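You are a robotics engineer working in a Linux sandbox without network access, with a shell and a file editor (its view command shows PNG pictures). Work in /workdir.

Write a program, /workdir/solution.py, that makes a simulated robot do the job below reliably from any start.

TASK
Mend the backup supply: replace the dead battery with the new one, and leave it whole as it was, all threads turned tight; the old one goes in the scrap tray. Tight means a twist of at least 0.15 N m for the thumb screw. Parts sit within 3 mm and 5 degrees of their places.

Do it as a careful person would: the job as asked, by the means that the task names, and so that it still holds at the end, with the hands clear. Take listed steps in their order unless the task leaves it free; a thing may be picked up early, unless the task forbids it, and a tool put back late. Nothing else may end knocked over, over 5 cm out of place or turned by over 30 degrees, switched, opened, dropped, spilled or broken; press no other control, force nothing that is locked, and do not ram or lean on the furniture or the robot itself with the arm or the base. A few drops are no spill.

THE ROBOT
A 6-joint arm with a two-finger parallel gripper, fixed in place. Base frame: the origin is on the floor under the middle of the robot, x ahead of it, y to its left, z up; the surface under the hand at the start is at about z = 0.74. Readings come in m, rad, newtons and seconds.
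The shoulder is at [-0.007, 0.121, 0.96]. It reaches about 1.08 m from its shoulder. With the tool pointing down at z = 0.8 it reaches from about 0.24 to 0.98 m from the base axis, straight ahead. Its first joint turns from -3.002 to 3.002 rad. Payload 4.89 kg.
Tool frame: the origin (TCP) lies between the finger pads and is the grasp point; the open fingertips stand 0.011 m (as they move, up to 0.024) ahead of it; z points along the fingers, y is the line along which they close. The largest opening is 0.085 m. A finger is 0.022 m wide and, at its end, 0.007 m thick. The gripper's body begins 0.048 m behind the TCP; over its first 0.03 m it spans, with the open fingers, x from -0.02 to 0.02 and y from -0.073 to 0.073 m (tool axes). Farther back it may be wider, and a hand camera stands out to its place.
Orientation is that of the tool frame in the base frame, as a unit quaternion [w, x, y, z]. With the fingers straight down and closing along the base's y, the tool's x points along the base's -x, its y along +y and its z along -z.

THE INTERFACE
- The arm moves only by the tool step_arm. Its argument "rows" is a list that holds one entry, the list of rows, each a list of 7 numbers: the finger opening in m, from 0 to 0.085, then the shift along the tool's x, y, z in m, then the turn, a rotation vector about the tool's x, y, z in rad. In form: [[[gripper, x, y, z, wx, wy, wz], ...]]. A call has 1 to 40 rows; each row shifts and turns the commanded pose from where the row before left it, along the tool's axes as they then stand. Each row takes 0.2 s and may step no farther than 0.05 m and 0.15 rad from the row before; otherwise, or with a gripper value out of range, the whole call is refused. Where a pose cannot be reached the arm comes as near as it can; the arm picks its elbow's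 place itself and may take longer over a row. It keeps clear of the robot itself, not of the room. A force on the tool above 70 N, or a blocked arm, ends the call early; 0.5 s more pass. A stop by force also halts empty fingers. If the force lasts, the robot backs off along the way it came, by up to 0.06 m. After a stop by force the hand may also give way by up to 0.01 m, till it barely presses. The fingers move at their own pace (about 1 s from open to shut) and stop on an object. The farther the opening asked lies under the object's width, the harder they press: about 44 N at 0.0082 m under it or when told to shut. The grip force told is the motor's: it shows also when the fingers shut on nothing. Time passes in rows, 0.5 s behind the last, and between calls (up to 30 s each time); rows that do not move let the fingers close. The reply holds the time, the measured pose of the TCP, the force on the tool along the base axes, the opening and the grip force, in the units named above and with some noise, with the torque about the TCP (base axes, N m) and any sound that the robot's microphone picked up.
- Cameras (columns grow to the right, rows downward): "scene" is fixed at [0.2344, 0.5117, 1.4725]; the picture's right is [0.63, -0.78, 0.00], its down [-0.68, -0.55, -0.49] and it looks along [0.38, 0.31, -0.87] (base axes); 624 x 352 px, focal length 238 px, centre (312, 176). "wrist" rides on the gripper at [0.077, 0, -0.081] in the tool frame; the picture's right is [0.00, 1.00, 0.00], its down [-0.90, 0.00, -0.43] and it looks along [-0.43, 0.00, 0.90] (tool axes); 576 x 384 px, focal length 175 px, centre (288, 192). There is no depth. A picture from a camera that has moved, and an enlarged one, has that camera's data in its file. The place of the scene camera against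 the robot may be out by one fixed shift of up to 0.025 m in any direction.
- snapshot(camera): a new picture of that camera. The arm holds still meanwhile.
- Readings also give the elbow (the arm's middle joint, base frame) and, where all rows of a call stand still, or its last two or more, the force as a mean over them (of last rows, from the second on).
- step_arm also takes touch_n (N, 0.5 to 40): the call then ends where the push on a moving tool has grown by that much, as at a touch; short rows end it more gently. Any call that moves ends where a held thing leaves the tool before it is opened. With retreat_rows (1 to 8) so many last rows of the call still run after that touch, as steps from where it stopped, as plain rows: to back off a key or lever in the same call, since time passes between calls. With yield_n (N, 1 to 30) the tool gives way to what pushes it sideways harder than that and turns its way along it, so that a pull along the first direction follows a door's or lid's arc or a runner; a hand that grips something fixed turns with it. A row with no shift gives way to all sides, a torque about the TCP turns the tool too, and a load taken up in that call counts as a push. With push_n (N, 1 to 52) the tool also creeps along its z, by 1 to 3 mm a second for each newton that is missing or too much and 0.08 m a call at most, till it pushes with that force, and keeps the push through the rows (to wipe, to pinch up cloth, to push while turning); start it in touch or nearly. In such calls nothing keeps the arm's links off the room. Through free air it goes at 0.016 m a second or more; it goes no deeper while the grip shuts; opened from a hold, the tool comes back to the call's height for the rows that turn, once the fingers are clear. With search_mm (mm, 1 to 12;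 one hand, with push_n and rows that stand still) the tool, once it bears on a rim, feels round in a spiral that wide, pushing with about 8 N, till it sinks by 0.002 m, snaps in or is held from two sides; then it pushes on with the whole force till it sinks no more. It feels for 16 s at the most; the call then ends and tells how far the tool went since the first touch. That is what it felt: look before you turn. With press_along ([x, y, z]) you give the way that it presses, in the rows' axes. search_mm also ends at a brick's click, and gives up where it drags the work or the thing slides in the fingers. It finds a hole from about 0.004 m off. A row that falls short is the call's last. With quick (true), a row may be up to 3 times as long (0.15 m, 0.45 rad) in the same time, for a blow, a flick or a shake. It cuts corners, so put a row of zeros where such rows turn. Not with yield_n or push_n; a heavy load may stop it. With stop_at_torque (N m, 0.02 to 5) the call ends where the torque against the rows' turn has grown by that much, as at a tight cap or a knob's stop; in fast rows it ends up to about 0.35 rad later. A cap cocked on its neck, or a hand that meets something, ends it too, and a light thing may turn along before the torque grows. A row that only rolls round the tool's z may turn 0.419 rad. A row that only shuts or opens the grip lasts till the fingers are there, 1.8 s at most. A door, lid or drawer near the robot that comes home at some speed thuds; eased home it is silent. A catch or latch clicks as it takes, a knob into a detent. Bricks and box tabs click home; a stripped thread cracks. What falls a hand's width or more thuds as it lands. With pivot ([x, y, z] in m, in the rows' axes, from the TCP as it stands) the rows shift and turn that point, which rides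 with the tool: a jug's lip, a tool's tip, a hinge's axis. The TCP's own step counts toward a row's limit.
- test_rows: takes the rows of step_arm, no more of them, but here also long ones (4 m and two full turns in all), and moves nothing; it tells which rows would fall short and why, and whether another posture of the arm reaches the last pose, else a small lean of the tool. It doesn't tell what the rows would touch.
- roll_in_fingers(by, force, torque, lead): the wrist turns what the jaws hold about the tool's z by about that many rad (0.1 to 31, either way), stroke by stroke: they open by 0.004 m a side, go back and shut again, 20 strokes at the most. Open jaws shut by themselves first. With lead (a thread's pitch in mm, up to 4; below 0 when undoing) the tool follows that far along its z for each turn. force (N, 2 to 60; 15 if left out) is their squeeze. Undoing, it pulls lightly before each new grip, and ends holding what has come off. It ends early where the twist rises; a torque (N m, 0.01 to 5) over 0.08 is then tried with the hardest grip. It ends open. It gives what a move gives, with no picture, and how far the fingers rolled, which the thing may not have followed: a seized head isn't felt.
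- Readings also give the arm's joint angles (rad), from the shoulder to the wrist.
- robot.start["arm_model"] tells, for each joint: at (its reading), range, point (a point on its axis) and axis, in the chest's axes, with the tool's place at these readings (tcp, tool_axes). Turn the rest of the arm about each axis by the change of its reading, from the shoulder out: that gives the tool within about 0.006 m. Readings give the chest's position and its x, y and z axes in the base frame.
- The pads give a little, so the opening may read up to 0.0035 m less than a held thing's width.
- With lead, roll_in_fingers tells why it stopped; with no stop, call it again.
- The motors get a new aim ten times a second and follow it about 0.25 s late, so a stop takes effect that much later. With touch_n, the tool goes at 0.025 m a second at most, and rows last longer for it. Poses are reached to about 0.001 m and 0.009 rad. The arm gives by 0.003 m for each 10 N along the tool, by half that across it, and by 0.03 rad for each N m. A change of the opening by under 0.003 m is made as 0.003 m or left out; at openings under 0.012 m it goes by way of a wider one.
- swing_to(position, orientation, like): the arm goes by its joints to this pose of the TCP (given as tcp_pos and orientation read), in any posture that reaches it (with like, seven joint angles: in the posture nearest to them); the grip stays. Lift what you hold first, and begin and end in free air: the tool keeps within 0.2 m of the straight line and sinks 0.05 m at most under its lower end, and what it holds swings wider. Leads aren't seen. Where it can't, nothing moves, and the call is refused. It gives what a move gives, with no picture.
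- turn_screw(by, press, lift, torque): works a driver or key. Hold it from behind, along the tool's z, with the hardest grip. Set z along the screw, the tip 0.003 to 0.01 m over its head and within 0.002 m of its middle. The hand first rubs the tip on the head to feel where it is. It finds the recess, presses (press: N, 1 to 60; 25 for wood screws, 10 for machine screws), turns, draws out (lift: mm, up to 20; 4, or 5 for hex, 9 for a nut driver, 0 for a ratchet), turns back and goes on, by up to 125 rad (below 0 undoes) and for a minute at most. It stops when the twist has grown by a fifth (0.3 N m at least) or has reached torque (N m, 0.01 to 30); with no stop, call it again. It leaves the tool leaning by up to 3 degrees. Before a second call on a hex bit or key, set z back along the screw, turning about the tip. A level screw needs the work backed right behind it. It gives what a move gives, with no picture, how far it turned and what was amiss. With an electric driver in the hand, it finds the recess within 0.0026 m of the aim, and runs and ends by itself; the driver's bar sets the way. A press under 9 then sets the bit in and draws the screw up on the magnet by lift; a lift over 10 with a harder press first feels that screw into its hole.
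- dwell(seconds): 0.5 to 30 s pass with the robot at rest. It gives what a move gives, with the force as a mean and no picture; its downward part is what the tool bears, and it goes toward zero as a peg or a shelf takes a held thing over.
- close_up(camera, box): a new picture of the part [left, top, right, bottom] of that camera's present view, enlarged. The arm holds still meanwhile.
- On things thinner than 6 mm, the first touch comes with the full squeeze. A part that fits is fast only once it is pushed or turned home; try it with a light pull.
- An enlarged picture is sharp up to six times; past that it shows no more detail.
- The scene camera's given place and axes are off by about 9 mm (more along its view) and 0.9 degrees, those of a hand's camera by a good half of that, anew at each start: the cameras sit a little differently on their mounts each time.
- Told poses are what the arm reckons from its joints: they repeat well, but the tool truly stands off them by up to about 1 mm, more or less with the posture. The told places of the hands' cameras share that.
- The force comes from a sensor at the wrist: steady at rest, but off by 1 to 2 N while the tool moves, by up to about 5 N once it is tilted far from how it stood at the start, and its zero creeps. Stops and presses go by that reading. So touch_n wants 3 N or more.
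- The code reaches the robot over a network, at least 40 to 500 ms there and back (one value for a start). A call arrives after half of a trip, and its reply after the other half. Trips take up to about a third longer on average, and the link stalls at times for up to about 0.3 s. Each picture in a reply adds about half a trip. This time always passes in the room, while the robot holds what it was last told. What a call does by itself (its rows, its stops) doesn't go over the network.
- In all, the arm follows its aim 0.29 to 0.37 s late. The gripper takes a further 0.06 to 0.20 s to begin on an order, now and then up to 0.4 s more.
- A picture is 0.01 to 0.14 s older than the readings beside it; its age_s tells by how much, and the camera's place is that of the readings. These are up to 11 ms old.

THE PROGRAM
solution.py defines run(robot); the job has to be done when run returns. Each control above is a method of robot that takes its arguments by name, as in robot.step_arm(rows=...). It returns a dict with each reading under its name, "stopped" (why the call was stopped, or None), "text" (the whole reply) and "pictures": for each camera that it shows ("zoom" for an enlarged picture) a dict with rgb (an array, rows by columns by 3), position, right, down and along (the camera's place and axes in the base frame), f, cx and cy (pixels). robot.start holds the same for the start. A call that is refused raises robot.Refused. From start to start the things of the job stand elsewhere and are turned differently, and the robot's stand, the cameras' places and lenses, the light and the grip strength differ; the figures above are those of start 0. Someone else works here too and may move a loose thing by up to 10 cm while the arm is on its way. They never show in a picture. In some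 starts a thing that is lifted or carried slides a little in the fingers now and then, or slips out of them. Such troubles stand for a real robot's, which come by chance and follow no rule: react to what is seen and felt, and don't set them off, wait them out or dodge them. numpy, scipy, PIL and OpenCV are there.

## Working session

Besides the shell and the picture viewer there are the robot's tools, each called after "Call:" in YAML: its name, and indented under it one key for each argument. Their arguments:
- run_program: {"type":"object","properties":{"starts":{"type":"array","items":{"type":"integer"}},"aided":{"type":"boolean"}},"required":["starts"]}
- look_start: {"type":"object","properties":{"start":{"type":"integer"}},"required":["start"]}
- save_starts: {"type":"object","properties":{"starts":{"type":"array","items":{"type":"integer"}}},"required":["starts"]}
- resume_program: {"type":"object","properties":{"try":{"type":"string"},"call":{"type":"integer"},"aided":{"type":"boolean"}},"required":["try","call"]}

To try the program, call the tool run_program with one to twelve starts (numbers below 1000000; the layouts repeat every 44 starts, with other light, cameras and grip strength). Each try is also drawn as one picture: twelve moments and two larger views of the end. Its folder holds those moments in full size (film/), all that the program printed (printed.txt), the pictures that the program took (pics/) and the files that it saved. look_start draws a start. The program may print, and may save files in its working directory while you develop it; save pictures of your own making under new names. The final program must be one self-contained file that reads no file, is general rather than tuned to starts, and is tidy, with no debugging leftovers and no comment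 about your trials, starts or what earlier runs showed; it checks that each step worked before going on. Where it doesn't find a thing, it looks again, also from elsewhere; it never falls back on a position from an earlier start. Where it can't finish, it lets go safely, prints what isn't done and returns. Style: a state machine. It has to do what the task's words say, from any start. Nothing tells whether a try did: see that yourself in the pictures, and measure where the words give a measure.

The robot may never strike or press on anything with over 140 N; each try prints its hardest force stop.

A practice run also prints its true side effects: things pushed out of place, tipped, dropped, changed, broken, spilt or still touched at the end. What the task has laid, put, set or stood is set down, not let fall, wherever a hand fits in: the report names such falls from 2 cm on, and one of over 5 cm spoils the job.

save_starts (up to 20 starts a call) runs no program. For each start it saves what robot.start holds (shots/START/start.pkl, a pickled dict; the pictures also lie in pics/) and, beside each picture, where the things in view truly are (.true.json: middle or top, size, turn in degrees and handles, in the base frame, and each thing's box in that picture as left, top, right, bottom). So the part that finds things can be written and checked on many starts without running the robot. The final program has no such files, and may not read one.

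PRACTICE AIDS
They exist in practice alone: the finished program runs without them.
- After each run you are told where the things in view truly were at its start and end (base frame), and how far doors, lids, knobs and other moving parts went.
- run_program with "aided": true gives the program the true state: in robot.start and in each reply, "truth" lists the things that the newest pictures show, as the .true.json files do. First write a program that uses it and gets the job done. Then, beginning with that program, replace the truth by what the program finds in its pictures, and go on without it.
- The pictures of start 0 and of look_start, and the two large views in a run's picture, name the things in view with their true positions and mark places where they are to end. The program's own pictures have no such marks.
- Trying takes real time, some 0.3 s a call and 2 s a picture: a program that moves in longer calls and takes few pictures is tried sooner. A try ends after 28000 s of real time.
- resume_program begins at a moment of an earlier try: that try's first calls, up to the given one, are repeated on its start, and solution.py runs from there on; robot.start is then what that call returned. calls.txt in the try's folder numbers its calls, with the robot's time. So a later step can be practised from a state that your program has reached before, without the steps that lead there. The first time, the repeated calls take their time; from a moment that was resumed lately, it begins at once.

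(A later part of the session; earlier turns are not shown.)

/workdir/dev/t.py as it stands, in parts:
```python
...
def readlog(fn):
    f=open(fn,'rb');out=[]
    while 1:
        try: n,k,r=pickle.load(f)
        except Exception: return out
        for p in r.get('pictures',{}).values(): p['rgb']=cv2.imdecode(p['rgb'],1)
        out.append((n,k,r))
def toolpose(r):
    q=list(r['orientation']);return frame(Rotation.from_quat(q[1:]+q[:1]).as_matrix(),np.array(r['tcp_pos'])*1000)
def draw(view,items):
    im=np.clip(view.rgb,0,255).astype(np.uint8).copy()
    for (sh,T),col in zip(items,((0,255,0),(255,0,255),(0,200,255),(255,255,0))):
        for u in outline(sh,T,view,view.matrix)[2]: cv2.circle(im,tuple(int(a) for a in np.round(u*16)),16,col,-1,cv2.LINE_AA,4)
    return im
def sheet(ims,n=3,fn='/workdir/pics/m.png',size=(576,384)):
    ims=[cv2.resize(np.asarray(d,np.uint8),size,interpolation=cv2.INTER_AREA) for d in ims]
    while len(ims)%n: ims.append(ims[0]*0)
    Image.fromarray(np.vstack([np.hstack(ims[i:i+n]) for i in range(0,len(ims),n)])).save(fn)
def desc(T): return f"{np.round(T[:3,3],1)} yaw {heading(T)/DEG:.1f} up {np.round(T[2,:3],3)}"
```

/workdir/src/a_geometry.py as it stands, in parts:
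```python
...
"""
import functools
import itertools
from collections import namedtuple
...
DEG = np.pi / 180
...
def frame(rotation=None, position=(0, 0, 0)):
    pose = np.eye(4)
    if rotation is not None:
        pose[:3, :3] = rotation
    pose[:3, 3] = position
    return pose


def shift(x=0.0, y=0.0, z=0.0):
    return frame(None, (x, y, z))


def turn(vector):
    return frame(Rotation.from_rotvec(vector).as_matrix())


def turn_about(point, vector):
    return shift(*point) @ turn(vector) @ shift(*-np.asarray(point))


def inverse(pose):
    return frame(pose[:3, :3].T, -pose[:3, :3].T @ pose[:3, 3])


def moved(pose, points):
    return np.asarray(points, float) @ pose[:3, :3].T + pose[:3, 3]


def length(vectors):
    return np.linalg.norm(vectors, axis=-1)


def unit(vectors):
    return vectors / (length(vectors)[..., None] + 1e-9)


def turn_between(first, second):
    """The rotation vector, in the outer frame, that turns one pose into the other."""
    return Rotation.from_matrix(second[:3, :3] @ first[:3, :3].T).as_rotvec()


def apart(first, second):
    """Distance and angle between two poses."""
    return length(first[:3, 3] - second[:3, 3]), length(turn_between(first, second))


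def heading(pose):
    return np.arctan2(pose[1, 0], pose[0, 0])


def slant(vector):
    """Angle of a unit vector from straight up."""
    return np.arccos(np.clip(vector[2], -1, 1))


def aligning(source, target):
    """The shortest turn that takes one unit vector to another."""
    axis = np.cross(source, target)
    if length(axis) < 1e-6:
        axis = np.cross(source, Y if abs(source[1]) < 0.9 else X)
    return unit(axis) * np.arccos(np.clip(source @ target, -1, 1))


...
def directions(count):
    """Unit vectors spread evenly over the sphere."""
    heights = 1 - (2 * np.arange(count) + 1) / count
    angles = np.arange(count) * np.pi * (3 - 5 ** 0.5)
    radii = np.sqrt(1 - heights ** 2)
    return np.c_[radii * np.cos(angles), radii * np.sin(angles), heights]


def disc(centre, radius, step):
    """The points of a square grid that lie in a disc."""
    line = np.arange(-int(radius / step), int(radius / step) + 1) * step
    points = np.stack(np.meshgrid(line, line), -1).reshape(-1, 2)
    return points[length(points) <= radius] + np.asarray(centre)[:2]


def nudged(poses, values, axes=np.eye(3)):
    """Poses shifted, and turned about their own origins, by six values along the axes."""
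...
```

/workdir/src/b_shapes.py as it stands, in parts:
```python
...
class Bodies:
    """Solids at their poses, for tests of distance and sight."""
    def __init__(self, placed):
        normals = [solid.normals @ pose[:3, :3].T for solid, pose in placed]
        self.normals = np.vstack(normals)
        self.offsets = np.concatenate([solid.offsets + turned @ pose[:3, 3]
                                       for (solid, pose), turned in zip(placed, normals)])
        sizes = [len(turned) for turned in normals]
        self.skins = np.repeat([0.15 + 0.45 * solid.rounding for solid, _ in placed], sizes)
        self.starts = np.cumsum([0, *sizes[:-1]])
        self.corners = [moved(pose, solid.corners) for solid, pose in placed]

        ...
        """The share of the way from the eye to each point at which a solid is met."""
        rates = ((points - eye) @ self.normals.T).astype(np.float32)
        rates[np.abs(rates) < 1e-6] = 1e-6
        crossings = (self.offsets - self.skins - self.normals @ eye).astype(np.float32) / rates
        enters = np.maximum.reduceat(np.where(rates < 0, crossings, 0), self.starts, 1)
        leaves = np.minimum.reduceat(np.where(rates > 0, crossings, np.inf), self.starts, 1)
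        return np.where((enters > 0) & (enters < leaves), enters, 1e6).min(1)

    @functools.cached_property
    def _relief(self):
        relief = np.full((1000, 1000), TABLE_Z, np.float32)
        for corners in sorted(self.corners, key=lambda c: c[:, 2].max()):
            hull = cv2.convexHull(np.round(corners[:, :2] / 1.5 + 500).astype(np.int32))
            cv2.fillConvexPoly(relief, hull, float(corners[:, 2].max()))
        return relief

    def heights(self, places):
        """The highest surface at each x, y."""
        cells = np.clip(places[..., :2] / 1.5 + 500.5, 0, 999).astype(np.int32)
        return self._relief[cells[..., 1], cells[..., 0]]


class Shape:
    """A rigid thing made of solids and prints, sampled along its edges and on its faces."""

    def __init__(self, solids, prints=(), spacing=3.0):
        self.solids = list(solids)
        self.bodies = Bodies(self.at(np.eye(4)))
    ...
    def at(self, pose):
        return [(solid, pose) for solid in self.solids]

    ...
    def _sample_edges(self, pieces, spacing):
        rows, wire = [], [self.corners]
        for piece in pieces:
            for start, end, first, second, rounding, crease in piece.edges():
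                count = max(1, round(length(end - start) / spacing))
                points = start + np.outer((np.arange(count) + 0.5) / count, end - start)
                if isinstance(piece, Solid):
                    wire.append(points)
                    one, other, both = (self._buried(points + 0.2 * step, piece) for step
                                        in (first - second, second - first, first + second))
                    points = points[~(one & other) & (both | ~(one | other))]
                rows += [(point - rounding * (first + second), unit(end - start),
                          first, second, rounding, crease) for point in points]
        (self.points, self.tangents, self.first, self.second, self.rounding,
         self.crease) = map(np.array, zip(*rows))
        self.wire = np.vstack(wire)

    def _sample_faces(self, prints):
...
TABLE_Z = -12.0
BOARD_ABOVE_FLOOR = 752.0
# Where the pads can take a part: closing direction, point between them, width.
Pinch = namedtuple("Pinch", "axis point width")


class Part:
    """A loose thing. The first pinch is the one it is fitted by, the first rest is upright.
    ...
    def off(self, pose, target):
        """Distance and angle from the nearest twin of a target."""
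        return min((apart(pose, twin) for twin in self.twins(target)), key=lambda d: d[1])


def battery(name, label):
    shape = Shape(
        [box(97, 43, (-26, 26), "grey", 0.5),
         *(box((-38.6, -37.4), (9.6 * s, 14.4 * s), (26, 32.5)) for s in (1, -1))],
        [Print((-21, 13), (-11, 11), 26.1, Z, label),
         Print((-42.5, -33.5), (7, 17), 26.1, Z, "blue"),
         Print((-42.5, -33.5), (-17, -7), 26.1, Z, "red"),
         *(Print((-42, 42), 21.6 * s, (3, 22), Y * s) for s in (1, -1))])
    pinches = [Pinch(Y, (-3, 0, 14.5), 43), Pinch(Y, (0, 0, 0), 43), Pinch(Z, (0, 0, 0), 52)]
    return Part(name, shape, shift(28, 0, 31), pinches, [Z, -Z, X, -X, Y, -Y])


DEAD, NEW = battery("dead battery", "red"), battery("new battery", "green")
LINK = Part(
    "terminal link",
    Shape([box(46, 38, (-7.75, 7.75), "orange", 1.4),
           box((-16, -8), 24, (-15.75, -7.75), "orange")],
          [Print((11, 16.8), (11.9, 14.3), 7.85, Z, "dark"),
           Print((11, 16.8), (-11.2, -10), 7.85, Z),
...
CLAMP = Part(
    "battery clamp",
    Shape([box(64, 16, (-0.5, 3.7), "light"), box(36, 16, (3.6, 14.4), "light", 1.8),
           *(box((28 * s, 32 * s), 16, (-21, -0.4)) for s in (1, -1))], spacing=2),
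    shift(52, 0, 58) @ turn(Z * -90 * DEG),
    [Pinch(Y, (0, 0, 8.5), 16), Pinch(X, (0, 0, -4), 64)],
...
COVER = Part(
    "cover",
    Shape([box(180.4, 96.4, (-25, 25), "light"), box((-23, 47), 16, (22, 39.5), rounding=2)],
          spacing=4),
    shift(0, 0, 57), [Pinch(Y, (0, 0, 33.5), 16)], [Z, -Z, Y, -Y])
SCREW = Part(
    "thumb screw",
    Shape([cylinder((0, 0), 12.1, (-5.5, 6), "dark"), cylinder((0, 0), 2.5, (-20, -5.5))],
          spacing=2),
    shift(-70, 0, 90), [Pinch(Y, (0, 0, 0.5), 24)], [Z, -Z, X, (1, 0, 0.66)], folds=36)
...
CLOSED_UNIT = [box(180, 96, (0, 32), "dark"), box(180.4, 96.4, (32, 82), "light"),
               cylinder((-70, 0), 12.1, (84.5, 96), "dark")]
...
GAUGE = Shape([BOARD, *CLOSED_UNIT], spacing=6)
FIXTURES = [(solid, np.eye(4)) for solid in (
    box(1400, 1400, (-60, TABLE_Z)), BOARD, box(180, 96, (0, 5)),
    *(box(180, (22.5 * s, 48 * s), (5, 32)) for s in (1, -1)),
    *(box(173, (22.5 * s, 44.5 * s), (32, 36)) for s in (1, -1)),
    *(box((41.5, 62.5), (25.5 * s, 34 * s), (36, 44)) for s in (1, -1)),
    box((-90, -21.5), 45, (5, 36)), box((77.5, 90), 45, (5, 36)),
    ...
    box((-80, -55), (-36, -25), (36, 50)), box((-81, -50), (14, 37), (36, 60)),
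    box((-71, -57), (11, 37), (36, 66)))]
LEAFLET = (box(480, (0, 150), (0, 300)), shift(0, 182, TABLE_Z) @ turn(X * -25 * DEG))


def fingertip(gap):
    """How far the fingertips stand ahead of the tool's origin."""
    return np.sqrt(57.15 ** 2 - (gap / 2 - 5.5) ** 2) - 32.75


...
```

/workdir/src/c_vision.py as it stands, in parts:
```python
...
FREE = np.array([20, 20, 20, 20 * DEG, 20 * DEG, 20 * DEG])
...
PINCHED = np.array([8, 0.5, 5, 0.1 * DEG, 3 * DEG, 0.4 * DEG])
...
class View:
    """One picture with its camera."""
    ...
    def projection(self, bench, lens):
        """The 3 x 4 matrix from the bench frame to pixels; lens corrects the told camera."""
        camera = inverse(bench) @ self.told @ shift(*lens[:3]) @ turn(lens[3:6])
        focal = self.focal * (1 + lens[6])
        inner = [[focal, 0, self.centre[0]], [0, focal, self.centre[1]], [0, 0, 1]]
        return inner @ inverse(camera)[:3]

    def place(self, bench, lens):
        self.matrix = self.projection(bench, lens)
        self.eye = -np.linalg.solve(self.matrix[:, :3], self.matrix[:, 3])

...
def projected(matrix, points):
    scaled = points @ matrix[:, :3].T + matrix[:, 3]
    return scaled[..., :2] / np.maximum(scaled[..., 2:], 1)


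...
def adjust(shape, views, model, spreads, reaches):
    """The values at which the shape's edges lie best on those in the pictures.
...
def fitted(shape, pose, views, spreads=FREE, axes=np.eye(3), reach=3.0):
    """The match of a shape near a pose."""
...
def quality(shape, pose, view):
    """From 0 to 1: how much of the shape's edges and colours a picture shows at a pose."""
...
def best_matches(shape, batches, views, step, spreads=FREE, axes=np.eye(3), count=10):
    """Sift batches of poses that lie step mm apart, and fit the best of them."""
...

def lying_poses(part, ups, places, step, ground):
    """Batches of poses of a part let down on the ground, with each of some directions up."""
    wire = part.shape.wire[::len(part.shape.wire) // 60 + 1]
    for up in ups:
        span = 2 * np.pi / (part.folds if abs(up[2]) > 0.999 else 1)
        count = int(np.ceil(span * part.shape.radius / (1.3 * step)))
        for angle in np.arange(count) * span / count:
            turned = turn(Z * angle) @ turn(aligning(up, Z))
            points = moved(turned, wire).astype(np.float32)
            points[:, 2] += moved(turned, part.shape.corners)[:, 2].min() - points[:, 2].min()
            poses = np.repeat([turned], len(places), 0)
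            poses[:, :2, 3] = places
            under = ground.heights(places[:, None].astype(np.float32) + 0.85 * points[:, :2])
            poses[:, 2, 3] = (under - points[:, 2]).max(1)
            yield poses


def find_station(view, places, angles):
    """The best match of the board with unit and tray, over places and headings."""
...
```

View /workdir/pics/m.png

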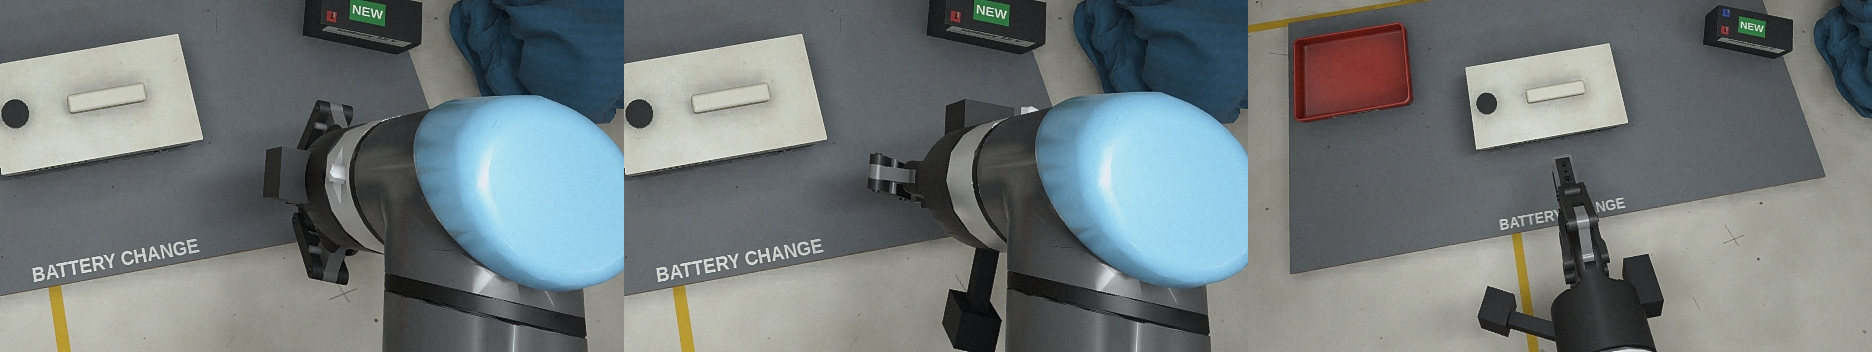

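```bash
cd /workdir && python - <<'E'
import re
s=open('src/b_shapes.py').read()
a=s.index('LEAFLET = '); b=s.index('def fingertip')
s=s[:a]+'\n\n'+s[b:]
s=s.replace("""    box((-71, -57), (11, 37), (36, 66)))]""","""    box((-71, -57), (11, 37), (36, 66)), *LEAFLET)]""")
s=s.replace("FIXTURES = [","LEAFLET = [box(480, (182 + 0.45 * z, 420), (z + TABLE_Z, z + 50)) for z in range(0, 300, 60)]\nFIXTURES = [")
a=s.index('@functools.cache\ndef hand')
s=s[:a]+'''@functools.cache
def hand(gap, with_camera=True):
    """The gripper in the tool frame, at an opening in whole mm."""
    tip, inner = fingertip(gap), gap / 2
    solids = [box(40, 130 + 0.2 * gap, (-80, -46)), box((-58, 38), 90, (-160, -64))]
    for s in (1, -1):
        solids += [box(22, (s * inner, s * (inner + 7.5)), (tip - 38, tip)),
                   box(16, (s * (inner + 7), s * (inner + 15)), (tip - 38, tip - 11)),
                   box(38, (s * inner, s * (inner + 31)), (tip - 62, tip - 36)),
                   box(38, (s * 6, s * (inner + 44 - 0.15 * gap)), (-50, tip - 56))]
    if with_camera:
        solids.append(box((38, 104), 40, (-115, -66)))
    return Shape(solids, spacing=8)
'''
open('src/b_shapes.py','w').write(s)
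s=open('src/a_geometry.py').read()
s=s.replace("import functools\n","import enum\nimport functools\n")
s=s.replace('''def slant(vector):
    """Angle of a unit vector from straight up."""
    return np.arccos(np.clip(vector[2], -1, 1))''','''def slant(vectors):
    """Angle of unit vectors from straight up."""
    return np.arccos(np.clip(vectors[..., 2], -1, 1))


def pointing_down(yaw, position=(0, 0, 0)):
    return frame(turn(Z * yaw)[:3, :3] * [1, -1, -1], position)''')
open('src/a_geometry.py','w').write(s)
E
cat > src/d_arm.py <<'E'
# ---------------------------------------------------------------- the arm

WIDE_OPEN = 85
CLEARANCE = 15
FREE_HEIGHT = 100


class Setback(Exception):
    """A step did not work; the state that it belongs to can be tried again."""


class Reach:
    """Which tool poses the arm can take in the posture that it starts in."""

    def __init__(self, start, bench):
        model = start["arm_model"]
        points = 1000 * (np.array([*model["point"], model["tcp"]]) + start["chest position"])
        shoulder, elbow, wrist, tcp = points[[0, 3, 4, 7]]
        across, inward, down = np.array(model["axis"])[[1, 5, 6]]
        self.shoulder = moved(inverse(bench), shoulder)
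        self.aside = (tcp - shoulder) @ across
        self.behind, self.hand = (wrist - tcp) @ inward, (tcp - wrist) @ down
        self.span = length(np.cross([elbow - shoulder, wrist - elbow], across)).sum()
        self.roll_limit = model["range"][6][1]

    def posture(self, tools):
        """The wrist's two joints as seen from the shoulder, and the last joint's angle."""
        x, z = tools[..., :3, 0], tools[..., :3, 2]
        outer = tools[..., :3, 3] - self.hand * z - self.shoulder
        pan = (np.arctan2(outer[..., 1], outer[..., 0])
               - np.arcsin(np.clip(self.aside / length(outer[..., :2]), -1, 1)))
        across = np.stack([-np.sin(pan), np.cos(pan), 0 * pan], -1)
        inward = unit(np.cross(across, z))
        roll = np.arctan2((np.cross(inward, x) * z).sum(-1), (inward * x).sum(-1))
        return outer + self.behind * inward - self.aside * across, outer, roll

    def spare(self, tools, rise):
        """How many mm the arm is from being stretched, with the tools raised by so much."""
        return self.span - 8 - length(self.posture(tools)[0] + Z * rise)

    def allows(self, tools, rise):
        inner, outer, roll = self.posture(tools)
        lowest = np.minimum(inner[..., 2], outer[..., 2]) + self.shoulder[2]
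        return ((self.spare(tools, rise) > 0) & (np.abs(roll) < self.roll_limit - 0.15)
                & (lowest > 125))

    def leaned(self, tools, pivot, rise, most):
        """Tool poses leant about a pivot by as few degrees as bring them into reach."""
        axis = unit(np.cross(pivot - self.shoulder, Z))
        step = turn_about(pivot, axis * 2 * DEG)
        for _ in range(most // 2):
            far = self.spare(tools, rise) <= 0
            if not far.any():
                break
            tools = np.where(far[..., None, None], step @ tools, tools)
        return tools


class Arm:
    """The robot's moves in the bench frame, and what it holds."""

    def __init__(self, robot):
        self.robot, self.reading = robot, robot.start
        self.opening = WIDE_OPEN
        self.load = self.in_hand = None
        self.set_bench(shift(z=BOARD_ABOVE_FLOOR))

    def set_bench(self, bench):
        self.bench, self.reach = bench, Reach(self.robot.start, bench)

    @property
    def pose(self):
        rotation = Rotation.from_quat(np.roll(self.reading["orientation"], -1)).as_matrix()
        return inverse(self.bench) @ frame(rotation, np.array(self.reading["tcp_pos"]) * 1000)

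    @property
    def gap(self):
        return float(np.clip(self.reading["finger_gap"] * 1000, 0, WIDE_OPEN))

    def ask(self, control, **arguments):
        try:
            return getattr(self.robot, control)(**arguments)
        except self.robot.Refused as refusal:
            raise Setback(f"{control} was refused: {refusal}") from refusal

    def act(self, control, **arguments):
        """Make a move; tells why it was stopped, if it was."""
        self.reading = self.ask(control, **arguments)
        return self.reading["stopped"] or ""

    def follow(self, path, step=40.0, touch=None):
        """Go straight from pose to pose in rows of step mm; tells what stopped it."""
        rows, here = [], self.pose
        for pose in path:
            change = inverse(here) @ pose
            vector = turn_between(np.eye(4), change)
            count = int(max(length(change[:3, 3]) / step, length(vector) / 0.145)) + 1
            for i in range(count):
                ahead = moved(turn(-vector * i / count), change[:3, 3] / count)
                rows.append([self.opening / 1000, *ahead / 1000, *vector / count])
            here = pose
        rows = np.array([*rows, [self.opening / 1000, 0, 0, 0, 0, 0, 0]]).tolist()
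        guard = {"touch_n": touch} if touch else {}
        for first in range(0, len(rows), 40):
            stopped = self.act("step_arm", rows=[rows[first:first + 40]], **guard)
            if stopped:
                return stopped
        return ""

    def settle(self, target):
        """Take out what is left of the way to a pose in free air."""
        for _ in range(3):
            distance, angle = apart(self.pose, target)
            if distance < 0.8 and angle < 0.6 * DEG:
                break
            stopped = self.follow([target], 10)
            if stopped:
                return stopped
        return ""

    def set_opening(self, opening):
        self.opening = opening
        self.act("step_arm", rows=[[[opening / 1000, 0, 0, 0, 0, 0, 0]] * 3])

    def route(self, target, ground):
        """Poses that lead to a target, high enough for hand and load to clear the ground."""
        start = self.pose
        tilt = aligning(start[:3, 2], target[:3, 2])
        roll = heading(inverse(turn(tilt) @ start) @ target)
        wrist_roll = self.reach.posture(target)[2] - self.reach.posture(start)[2]
        roll += 2 * np.pi * round((wrist_roll - roll) / (2 * np.pi))
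        legs = int(max(apart(start, target)[0] / (24 if self.load else 39),
                       np.hypot(roll, length(tilt)) / 0.14)) + 1
        shares = np.linspace(0, 1, 4 * legs + 1)
        path = np.array([turn(tilt * share) @ start @ turn(Z * roll * share) for share in shares])
        path[:, :3, 3] = np.linspace(start[:3, 3], target[:3, 3], len(path)) * [1, 1, 0]
        points = [hand(round(gap)).wire for gap in (self.gap, self.gap if self.load
                                                    else self.opening)]
        if self.load:
            points.append(moved(self.in_hand, self.load.shape.wire))
        height = CLEARANCE - ground.headroom(path, np.vstack(points), 8).min()
        if not self.load:
            height = max(height, FREE_HEIGHT)
        path[:, 2, 3] = np.maximum(np.linspace(start[2, 3], target[2, 3], len(path)), height)
        return [path[0], *path[::4], path[-1], target]

    def travel(self, target, ground):
        """Go to a pose over everything that stands on the way."""
        distance, angle = apart(self.pose, target)
        stopped = ""
        if distance > 8 or angle > 8 * DEG:
            stopped = self.follow(self.route(target, ground), 25 if self.load else 40)
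        if not stopped and apart(self.pose, target)[0] < 15:
            stopped = self.settle(target)
        if stopped or apart(self.pose, target)[0] > 3:
            raise Setback(f"the hand did not get where it should: {stopped or 'out of reach'}")


E
python - <<'E'
s=open('/workdir/src/b_shapes.py').read()
s=s.replace('''        return self._relief[cells[..., 1], cells[..., 0]]
''','''        return self._relief[cells[..., 1], cells[..., 0]]

    def headroom(self, poses, points, margin):
        """For each pose, how far the points that ride on it stay above all within a margin."""
        poses = poses.astype(np.float32)
        points = points.astype(np.float32) @ poses[:, :3, :3].mT + poses[:, None, :3, 3]
        return (points[..., 2] - self.heights(points, margin)).min(1)
''')
s=s.replace('''    @functools.cached_property
    def _relief(self):
        relief = np.full((1000, 1000), TABLE_Z, np.float32)
        for corners in sorted(self.corners, key=lambda c: c[:, 2].max()):
            hull = cv2.convexHull(np.round(corners[:, :2] / 1.5 + 500).astype(np.int32))
            cv2.fillConvexPoly(relief, hull, float(corners[:, 2].max()))
        return relief

    def heights(self, places):
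        """The highest surface at each x, y."""
        cells = np.clip(places[..., :2] / 1.5 + 500.5, 0, 999).astype(np.int32)
        return self._relief[cells[..., 1], cells[..., 0]]
''','''    def heights(self, places, margin=0):
        """The highest surface within a margin of each x, y."""
        if margin not in self._reliefs:
            relief = np.full((1200, 1200), TABLE_Z, np.float32)
            for corners in sorted(self.corners, key=lambda c: c[:, 2].max()):
                hull = cv2.convexHull(np.round(corners[:, :2] + 600).astype(np.int32))
                cv2.fillConvexPoly(relief, hull, float(corners[:, 2].max()))
            self._reliefs[margin] = cv2.dilate(relief, np.ones((2 * margin + 1,) * 2, np.uint8))
        cells = np.clip(places[..., :2] + 600.5, 0, 1199).astype(np.int32)
        return self._reliefs[margin][cells[..., 1], cells[..., 0]]
''')
s=s.replace('''for solid, pose in placed]

    def distances''','''for solid, pose in placed]
        self._reliefs = {}

    def distances''')
s=s.replace('''        self.wire = np.vstack(wire)
''','''        self.wire = np.vstack(wire)
''')
s=s.replace('''Pinch = namedtuple("Pinch", "axis point width")
''','''Pinch = namedtuple("Pinch", "axis point width")
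# One way to hold it: the tool's pose in the part's frame, and the opening to come and go with.
Grip = namedtuple("Grip", "pinch pose opening cost")
''')
s=s.replace('''key=lambda d: d[1])

''','''key=lambda d: d[1])

    @functools.cached_property
    def grips(self):
        """All the grips in which nothing but the pads touches the part."""
        grips = []
        for (rank, pinch), side, pitch, aside, depth in itertools.product(
                enumerate(self.pinches), (-1, 1), range(0, 360, 10), (0, -6, 6), (6, 2, 12)):
            y, z = side * pinch.axis, X if pinch.axis[2] else -Z
            pose = (frame(np.c_[np.cross(y, z), y, z], pinch.point) @ turn(Y * pitch * DEG)
                    @ shift(aside, 0, depth - fingertip(pinch.width)))
            points = moved(pose, hand(round(pinch.width) + 4).wire)
            if self.shape.bodies.distances(points).min() > 1:
                cost = 0.2 * rank + abs(aside) / 25 + abs(depth - 6) / 20
                grips += [Grip(pinch, pose, round(pinch.width) + 18, cost),
                          Grip(pinch, pose, round(pinch.width) + 8, cost + 0.5)]
        return grips

''')
s+="\n\n"
open('/workdir/src/b_shapes.py','w').write(s)
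E
cat > src/e_scene.py <<'E'
# ---------------------------------------------------------------- looking

SEEN = 0.55
STEADY = np.array([5, 5, 1, 1 * DEG, 1 * DEG, 5 * DEG])
CALIBRATION = np.array([6, 6, 10, DEG, DEG, DEG, 0.01, 20, 20, 20, 3 * DEG])
SEARCH_RADIUS = 140
SEARCH_CENTRES = list(itertools.product((-290, -100, 100, 290), (-90, 90)))


class Scene:
    """Where the parts are, as far as the wrist camera has shown."""

    def __init__(self, arm):
        self.arm = arm
        self.wrist = View(arm.robot.start["pictures"]["wrist"])
        self.mount = inverse(arm.bench @ arm.pose) @ self.wrist.told
        self.lens = np.zeros(7)
        self.poses = {part: part.home for part in (DEAD, LINK, CLAMP, COVER, SCREW)}
        self.clues = {}
        self.obstacles = []

    def placed(self, *without):
        return FIXTURES + self.obstacles + [item for part, pose in self.poses.items()
                                            if part not in without for item in part.shape.at(pose)]

    def ground(self, *without):
        return Bodies(self.placed(*without))

    def forget(self, part):
        """Keep only a clue to where a part may be."""
        self.clues[part] = self.poses.pop(part)[:2, 3]

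    def is_at(self, part, target, distance=2.0, angle=3 * DEG):
        if part not in self.poses:
            return False
        return all(np.less(part.off(self.poses[part], target), (distance, angle)))

    def picture(self, points, *subjects):
        """A close-up round some points; all known things but the subjects may hide them."""
        self.wrist.told = self.arm.bench @ self.arm.pose @ self.mount
        size = self.wrist.size
        pixels = projected(self.wrist.projection(self.arm.bench, self.lens), points).clip(0, size)
        low, high = pixels.min(0) - 12, pixels.max(0) + 12
        half = size / 2 * np.clip(((high - low) / size).max(), 1 / 5, 1)
        middle = np.clip((low + high) / 2, half, size - half)
        reply = self.arm.ask("close_up", camera="wrist",
                             box=np.r_[middle - half, middle + half].tolist())
        view = View(reply["pictures"]["zoom"])
        view.place(self.arm.bench, self.lens)
        view.screens = Bodies(self.placed(*subjects)
                              + hand(round(self.arm.gap), False).at(self.arm.pose))
        return view

    def stand_over(self, point, distance, yaw=-90 * DEG, aside=0.0, lean=0.0):
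        """Bring the camera of the open hand to a distance above a point."""
        self.arm.opening = WIDE_OPEN
        tool = pointing_down(yaw, point) @ shift(*[0.2 * distance, aside, -distance]
                                                 - self.mount[:3, 3])
        tool = turn_about(point, X * lean) @ tool
        self.arm.travel(self.arm.reach.leaned(tool, point, 10, 40), self.ground())

    def find_bench(self):
        """Put the bench frame roughly on the unit, looking about until a camera shows it."""
        arm = self.arm
        arm.set_bench(shift(z=BOARD_ABOVE_FLOOR))
        start, pictures = arm.pose, arm.robot.start["pictures"]
        for swing in (0, 0, 25, -25, 50, -50):
            if not pictures:
                arm.follow([turn(Z * swing * DEG) @ start])
                pictures = {name: arm.ask("snapshot", camera=name)["pictures"][name]
                            for name in ("wrist", "scene")}
            for name in ("wrist", "scene"):
                if self._fix_bench(pictures[name], 1050, 180):
                    return
            pictures = None
        raise Setback("the backup supply is not in sight")

    def _fix_bench(self, picture, radius, degrees):
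        view = View(picture)
        view.place(self.arm.bench, self.lens)
        view.screens = Bodies(hand(round(self.arm.gap), False).at(self.arm.pose))
        places = disc((0, 0), radius, 20)
        pixels = projected(view.matrix, np.c_[places, np.zeros(len(places))])
        places = places[np.all((pixels > 0) & (pixels < view.size), 1)]
        match = find_station(view, places, np.arange(-degrees, degrees, 4) * DEG)
        if match.quality > SEEN:
            self.arm.set_bench(self.arm.bench @ shift(*match.pose[:3, 3])
                               @ turn(Z * heading(match.pose)))
        return match.quality > SEEN

    def calibrate(self):
        """Work out the camera's true mount and the bench frame from views of the closed unit."""
        top, views = Z * 82, []
        self.stand_over(top, 240)
        if not self._fix_bench(self.arm.ask("snapshot", camera="wrist")["pictures"]["wrist"],
                               60, 12):
            raise Setback("the backup supply is not where it seemed to be")
        unit_corners = np.vstack([solid.corners for solid in CLOSED_UNIT])
        for distance, yaw, aside, lean in ((240, -90, 0, 0), (170, -180, 0, 0), (160, -90, 0, 25),
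                                           (170, 0, 0, 0), (200, -90, 200, 0), (200, -90, -250, 0)):
            self.stand_over(top, distance, yaw * DEG, aside, lean * DEG)
            views.append(self.picture(1.15 * unit_corners))
            views[-1].screens = Bodies(hand(WIDE_OPEN, False).at(self.arm.pose))

        def bench_at(values):
            return self.arm.bench @ shift(*values[7:10]) @ turn(Z * values[10])

        def model(values):
            return np.eye(4), [view.projection(bench_at(values), values[:7]) for view in views]

        values = adjust(GAUGE, views, model, CALIBRATION, np.geomspace(14, 0.7, 12))
        for view in views:
            view.place(bench_at(values), values[:7])
        if np.mean([quality(GAUGE, np.eye(4), view) for view in views]) < SEEN:
            raise Setback("the views of the unit do not agree")
        self.lens = values[:7]
        self.arm.set_bench(bench_at(values))

    def glance(self, part, spreads=STEADY):
        """Look from where the hand is whether a part lies as believed; if not, forget it."""
        pose = self.poses[part]
        view = self.picture(moved(pose, part.shape.corners), part)
        match = match_near(part.shape, pose, [view], spreads)
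        if match.quality > SEEN:
            self.poses[part] = match.pose
        else:
            self.forget(part)
        return part in self.poses

    def examine(self, part, pose):
        """The match of a part near a pose, from two close views."""
        views = []
        for aside in (40, -40):
            self.stand_over(pose[:3, 3], 160 + part.shape.radius / 2, aside=aside)
            views.append(self.picture(moved(pose, part.shape.corners), part))
        return match_near(part.shape, pose, views, FREE)

    def find(self, part):
        """Make sure of a part's pose, searching first round its clue and then everywhere."""
        if part in self.poses:
            return
        clue = self.clues[part]
        for centre in [clue, *sorted(SEARCH_CENTRES, key=lambda c: length(c - clue))]:
            for guess in self._guesses(part, np.array([*centre, 25])):
                match = self.examine(part, guess)
                if match.quality > SEEN:
                    self.poses[part] = match.pose
                    return
        raise Setback(f"the {part.name} is not to be found")

    def _guesses(self, part, centre):
        """Likely poses of a part round a centre: as it would rest, then leaning any way."""
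        step = np.clip(part.shape.radius / 7, 4, 12)
        places, views = disc(centre, SEARCH_RADIUS, step), []
        for aside in (45, -45):
            self.stand_over(centre, 260, aside=aside)
            rim = disc(centre, SEARCH_RADIUS + part.shape.radius / 2, 20)
            views.append(self.picture(np.c_[rim, np.zeros(len(rim))], part))
        for ups in (part.rests, directions(60)):
            batches = lying_poses(part, ups, places, step, self.ground(part))
            best = best_matches(part.shape, batches, views, step)[0]
            if best.quality > 0.8 * SEEN:
                yield best.pose

    def measure_load(self):
        """See how the held part sits in the fingers."""
        arm = self.arm
        pose = arm.pose @ arm.in_hand
        view = self.picture(moved(pose, arm.load.shape.corners))
        match = match_near(arm.load.shape, pose, [view], PINCHED, arm.pose[:3, :3])
        if match.quality > SEEN:
            arm.in_hand = inverse(arm.pose) @ match.pose
        return match.quality > SEEN


E
python - <<'E'
s=open('/workdir/src/c_vision.py').read()
s=s.replace('''def lying_poses(''','''def match_near(shape, pose, views, spreads, axes=np.eye(3)):
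    """The best match close to a pose, or a little way off where that is clearly better."""
    close = fitted(shape, pose, views, spreads, axes)
    widths = np.minimum(2 * spreads, np.repeat([6, 8 * DEG], 3))
    changes = np.random.default_rng(0).normal(size=(3000, 6)) * widths
    wider = best_matches(shape, [nudged(pose, changes, axes)], views, 3, spreads, axes, 4)[0]
    return wider if wider.quality > close.quality + 0.03 else close


def lying_poses(''')
open('/workdir/src/c_vision.py','w').write(s)
E
cat > dev/t2.py <<'E'
exec(open('/workdir/dev/t.py').read())
# offline calibration on the 011 logs
for s in (0,1,3,7,9,10):
    L=readlog(f'runs/011_start{s}/log.pkl')
    th={t['name']:t for t in L[0][2]['truth']}
    c=np.array(th['supply cover']['centre'])*1000; B0=shift(c[0],c[1],752)@turn(Z*-45*DEG)
    views=[];last=L[0][2]
    for n,k,r in L[1:]:
        if 'tcp_pos' in r: last=r
        if n=='snapshot':
            v=View(r['pictures']['wrist']); v.place(B0,np.zeros(7)); v.screens=Bodies(hand(85,False).at(inverse(B0)@toolpose(last)))
            if not views:
                m=find_station(v,disc((0,0),60,20),np.arange(-12,12,4)*DEG); B=B0@shift(*m.pose[:3,3])@turn(Z*heading(m.pose))
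        if n=='close_up':
            v=View(r['pictures']['zoom']); v.place(B,np.zeros(7)); v.screens=Bodies(hand(85,False).at(inverse(B)@toolpose(last))); views.append(v)
    bv=views.pop()
    ba=lambda v:B@shift(*v[7:10])@turn(Z*v[10])
    t0=time.time()
    val=adjust(GAUGE,views,lambda v:(np.eye(4),[w.projection(ba(v),v[:7]) for w in views]),CALIBRATION,np.geomspace(14,0.7,12))
    for v in views+[bv]: v.place(ba(val),val[:7])
    print(s,f'q0 {m.quality:.2f}',m.pose[:3,3],'lens',val[:3],val[3:6]/DEG,round(val[6],4),'bench',desc(inverse(B0)@ba(val)),np.array([quality(GAUGE,np.eye(4),v) for v in views]),round(time.time()-t0,1))
    b=th['new battery']; T=inverse(ba(val))@shift(*(np.array(b['centre'])*1000-[0,0,3.2]))@turn(Z*b['yaw']*DEG)
    t0=time.time(); pl=disc((280,80),140,8)
    ms=best_matches(NEW.shape,lying_poses(NEW,NEW.rests,pl,8,Bodies(FIXTURES)),[bv],8)
    print('   true',desc(T),'found',desc(ms[0].pose),np.array([m.quality for m in ms[:5]]),round(time.time()-t0,1))
E
python dev/t2.py
```

```text
0 q0 0.80 [-4.4   1.44  2.99] lens [-2.64 -2.83  4.18] [-0.   -0.15  0.1 ] -0.0047 bench [-1.   0.1 -0.5] yaw 0.1 up [0. 0. 1.] [0.63 0.88 0.85 0.91 0.63 0.58 0.75] 0.6
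   true [230.1  15.1  26.3] yaw -114.1 up [0. 0. 1.] found [219.7  -3.4  38.3] yaw 48.6 up [ 0.99 -0.03 -0.1 ] [0.73 0.64 0.61 0.61 0.61] 2.4
1 q0 0.84 [-0.01  3.06  5.39] lens [-0.12 -5.25  4.82] [-0.   -0.06  0.1 ] -0.0076 bench [-0.1 -0.4  0.4] yaw 0.2 up [0. 0. 1.] [0.94 0.91 0.86 0.9  0.59 0.61 0.81] 0.6
   true [225.2  60.4  25.4] yaw -92.2 up [0. 0. 1.] found [223.8  62.1  23.3] yaw -92.5 up [-0.05 -0.04  1.  ] [0.79 0.79 0.56 0.49 0.45] 2.4
3 q0 0.80 [ 0.92 10.95 -9.78] lens [  1.64  -4.52 -12.92] [ 0.14 -0.17  0.07] -0.0051 bench [-0.3  0.   0.7] yaw 0.1 up [0. 0. 1.] [0.9  0.67 0.88 0.88 0.64 0.56 0.8 ] 0.7
   true [331.3  67.6  25.1] yaw -81.1 up [0. 0. 1.] found [332.1  68.5  25.9] yaw -80.3 up [-0.03  0.    1.  ] [0.78 0.77 0.65 0.58 0.57] 2.5
7 q0 0.76 [-2.67 -0.71  3.28] lens [-3.24 -0.6   5.41] [ 0.29  0.3  -0.38] -0.0075 bench [-0.7 -1.5 -0.1] yaw 0.5 up [0. 0. 1.] [0.64 0.6  0.83 0.96 0.64 0.6  0.78] 0.6
   true [270.8   5.   25.9] yaw -46.5 up [0. 0. 1.] found [269.3   4.6  29. ] yaw -45.6 up [-0.04 -0.01  1.  ] [0.89 0.89 0.33 0.21 0.19] 2.7
9 q0 0.80 [-5.37 15.33 -8.71] lens [-1.47 -3.29 -9.94] [ 0.9  -0.42 -0.26] -0.0109 bench [-0.7  1.5  0.2] yaw 0.5 up [0. 0. 1.] [0.89 0.89 0.9  0.87 0.62 0.59 0.79] 0.6
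   true [272.5 104.4  25.6] yaw 160.5 up [0. 0. 1.] found [281.5  94.6  42.2] yaw -18.8 up [-0.02  0.95 -0.3 ] [0.5  0.37 0.35 0.34 0.33] 1.8
10 q0 0.79 [-0.54 -4.09 -6.97] lens [ 1.59  5.74 -3.45] [-0.12 -0.15  0.02] -0.0057 bench [-1.6 -0.3  0.1] yaw -0.0 up [0. 0. 1.] [0.64 0.6  0.85 0.96 0.58 0.57 0.81] 0.6
   true [263.9 122.6  25.7] yaw -27.0 up [0. 0. 1.] found [262.8 122.6  26.3] yaw -26.6 up [-0.01  0.    1.  ] [0.8  0.79 0.79 0.59 0.53] 1.8
```

```bash
cd /workdir && cat > dev/t2.py <<'E'
exec(open('/workdir/dev/t.py').read())
# offline calibration on the 011 logs
ims=[]
for s in (0,1,3,7,9,10):
    L=readlog(f'runs/011_start{s}/log.pkl')
    th={t['name']:t for t in L[0][2]['truth']}
    c=np.array(th['supply cover']['centre'])*1000; B0=shift(c[0],c[1],752)@turn(Z*-45*DEG)
    views=[];last=L[0][2]
    for n,k,r in L[1:]:
        if 'tcp_pos' in r: last=r
        if n=='snapshot' and not views:
            v=View(r['pictures']['wrist']); v.place(B0,np.zeros(7)); v.screens=Bodies(hand(85,False).at(inverse(B0)@toolpose(last)))
            m=find_station(v,disc((0,0),60,20),np.arange(-12,12,4)*DEG); B=B0@shift(*m.pose[:3,3])@turn(Z*heading(m.pose))
        if n in('close_up','snapshot'):
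            v=View(list(r['pictures'].values())[0]); v.place(B,np.zeros(7)); v.screens=Bodies(hand(85,False).at(inverse(B)@toolpose(last))); views.append(v)
    bv=views.pop()
    ba=lambda v:B@shift(*v[7:10])@turn(Z*v[10])
    t0=time.time()
    val=adjust(GAUGE,views,lambda v:(np.eye(4),[w.projection(ba(v),v[:7]) for w in views]),CALIBRATION,np.geomspace(14,0.7,12))
    for v in views+[bv]: v.place(ba(val),val[:7])
    print(s,f'q0 {m.quality:.2f}',m.pose[:3,3],'lens',val[:3],val[3:6]/DEG,round(val[6],4),'bench',desc(inverse(B0)@ba(val)),np.array([quality(GAUGE,np.eye(4),v) for v in views]),round(time.time()-t0,1))
    b=th['new battery']; T=inverse(ba(val))@shift(*(np.array(b['centre'])*1000-[0,0,3.2]))@turn(Z*b['yaw']*DEG)
    t0=time.time(); pl=disc((280,80),140,8)
    ms=best_matches(NEW.shape,lying_poses(NEW,NEW.rests,pl,8,Bodies(FIXTURES)),[bv],8)
    print('   true',desc(T),round(fitted(NEW.shape,T,[bv]).quality,2),'found',desc(ms[0].pose),np.array([m.quality for m in ms[:5]]),round(time.time()-t0,1))
    ims+=[draw(bv,[(NEW.shape,ms[0].pose)])]
    if s==9: extra=[draw(v,[(GAUGE,np.eye(4))]) for v in views[3:]]
sheet(ims+extra)
E
python dev/t2.py
```

```text
0 q0 0.80 [-4.4   1.44  2.99] lens [-2.5  -2.66  4.25] [ 0.04 -0.2   0.11] -0.0053 bench [-1.   0.2 -0.4] yaw 0.0 up [0. 0. 1.] [0.89 0.61 0.59 0.85 0.92 0.65 0.58 0.76 0.78] 0.7
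   true [230.1  15.3  26.2] yaw -114.0 up [0. 0. 1.] 0.84 found [220.3  -2.6  47.4] yaw 54.4 up [ 0.99 -0.03 -0.14] [0.79 0.73 0.53 0.53 0.5 ] 2.7
1 q0 0.84 [-0.01  3.06  5.39] lens [ 0.12 -5.83  5.18] [-0.11 -0.17  0.32] -0.0081 bench [-0.2 -0.4  0.3] yaw -0.0 up [0. 0. 1.] [0.9  0.93 0.92 0.87 0.9  0.59 0.59 0.81 0.77 0.52 0.   0.53 0.5  0.54 0.48] 1.1
   true [225.   61.4  25.5] yaw -92.0 up [0. 0. 1.] 0.0 found [202.7  36.4   9.4] yaw 0.7 up [0.24 0.96 0.16] [0. 0. 0. 0. 0.] 1.6
3 q0 0.80 [ 0.92 10.95 -9.78] lens [  1.45  -4.65 -13.18] [ 0.12 -0.14  0.16] -0.0033 bench [-0.3 -0.   0.6] yaw -0.0 up [0. 0. 1.] [0.81 0.88 0.69 0.88 0.88 0.63 0.56 0.8  0.74] 0.8
   true [331.2  68.1  25.2] yaw -81.0 up [0. 0. 1.] 0.77 found [342.4  75.4  14.4] yaw -79.4 up [-0.08  0.28  0.95] [0.68 0.65 0.57 0.44 0.42] 2.1
7 q0 0.76 [-2.67 -0.71  3.28] lens [-2.82 -0.49  5.35] [ 0.32  0.12 -0.09] -0.0072 bench [-0.7 -1.5 -0.1] yaw 0.1 up [0. 0. 1.] [0.86 0.64 0.6  0.84 0.95 0.66 0.6  0.78 0.78] 0.7
   true [270.8   6.7  25.9] yaw -46.1 up [0. 0. 1.] 0.89 found [269.1   6.2  29.1] yaw -45.6 up [-0.04 -0.01  1.  ] [0.89 0.89 0.26 0.21 0.2 ] 2.5
9 q0 0.80 [-5.37 15.33 -8.71] lens [ -0.71  -3.34 -10.01] [ 0.9  -0.69  0.15] -0.0102 bench [-0.8  1.5  0.1] yaw -0.0 up [0. 0. 1.] [0.83 0.89 0.9  0.89 0.87 0.62 0.59 0.76 0.8 ] 0.6
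   true [271.6 106.7  25.7] yaw 161.0 up [0. 0. 1.] 0.75 found [273.2 127.8   5.6] yaw 161.4 up [ 0.02 -0.36  0.93] [0.63 0.5  0.34 0.32 0.29] 2.0
10 q0 0.79 [-0.54 -4.09 -6.97] lens [ 1.6   5.75 -3.46] [-0.11 -0.15  0.02] -0.0056 bench [-1.6 -0.3  0.1] yaw -0.0 up [0. 0. 1.] [0.83 0.64 0.6  0.85 0.96 0.58 0.58 0.81 0.75] 0.8
   true [263.9 122.6  25.7] yaw -27.0 up [0. 0. 1.] 0.8 found [262.9 122.6  26.3] yaw -26.6 up [-0.01  0.    1.  ] [0.79 0.6  0.59 0.49 0.44] 2.0
```

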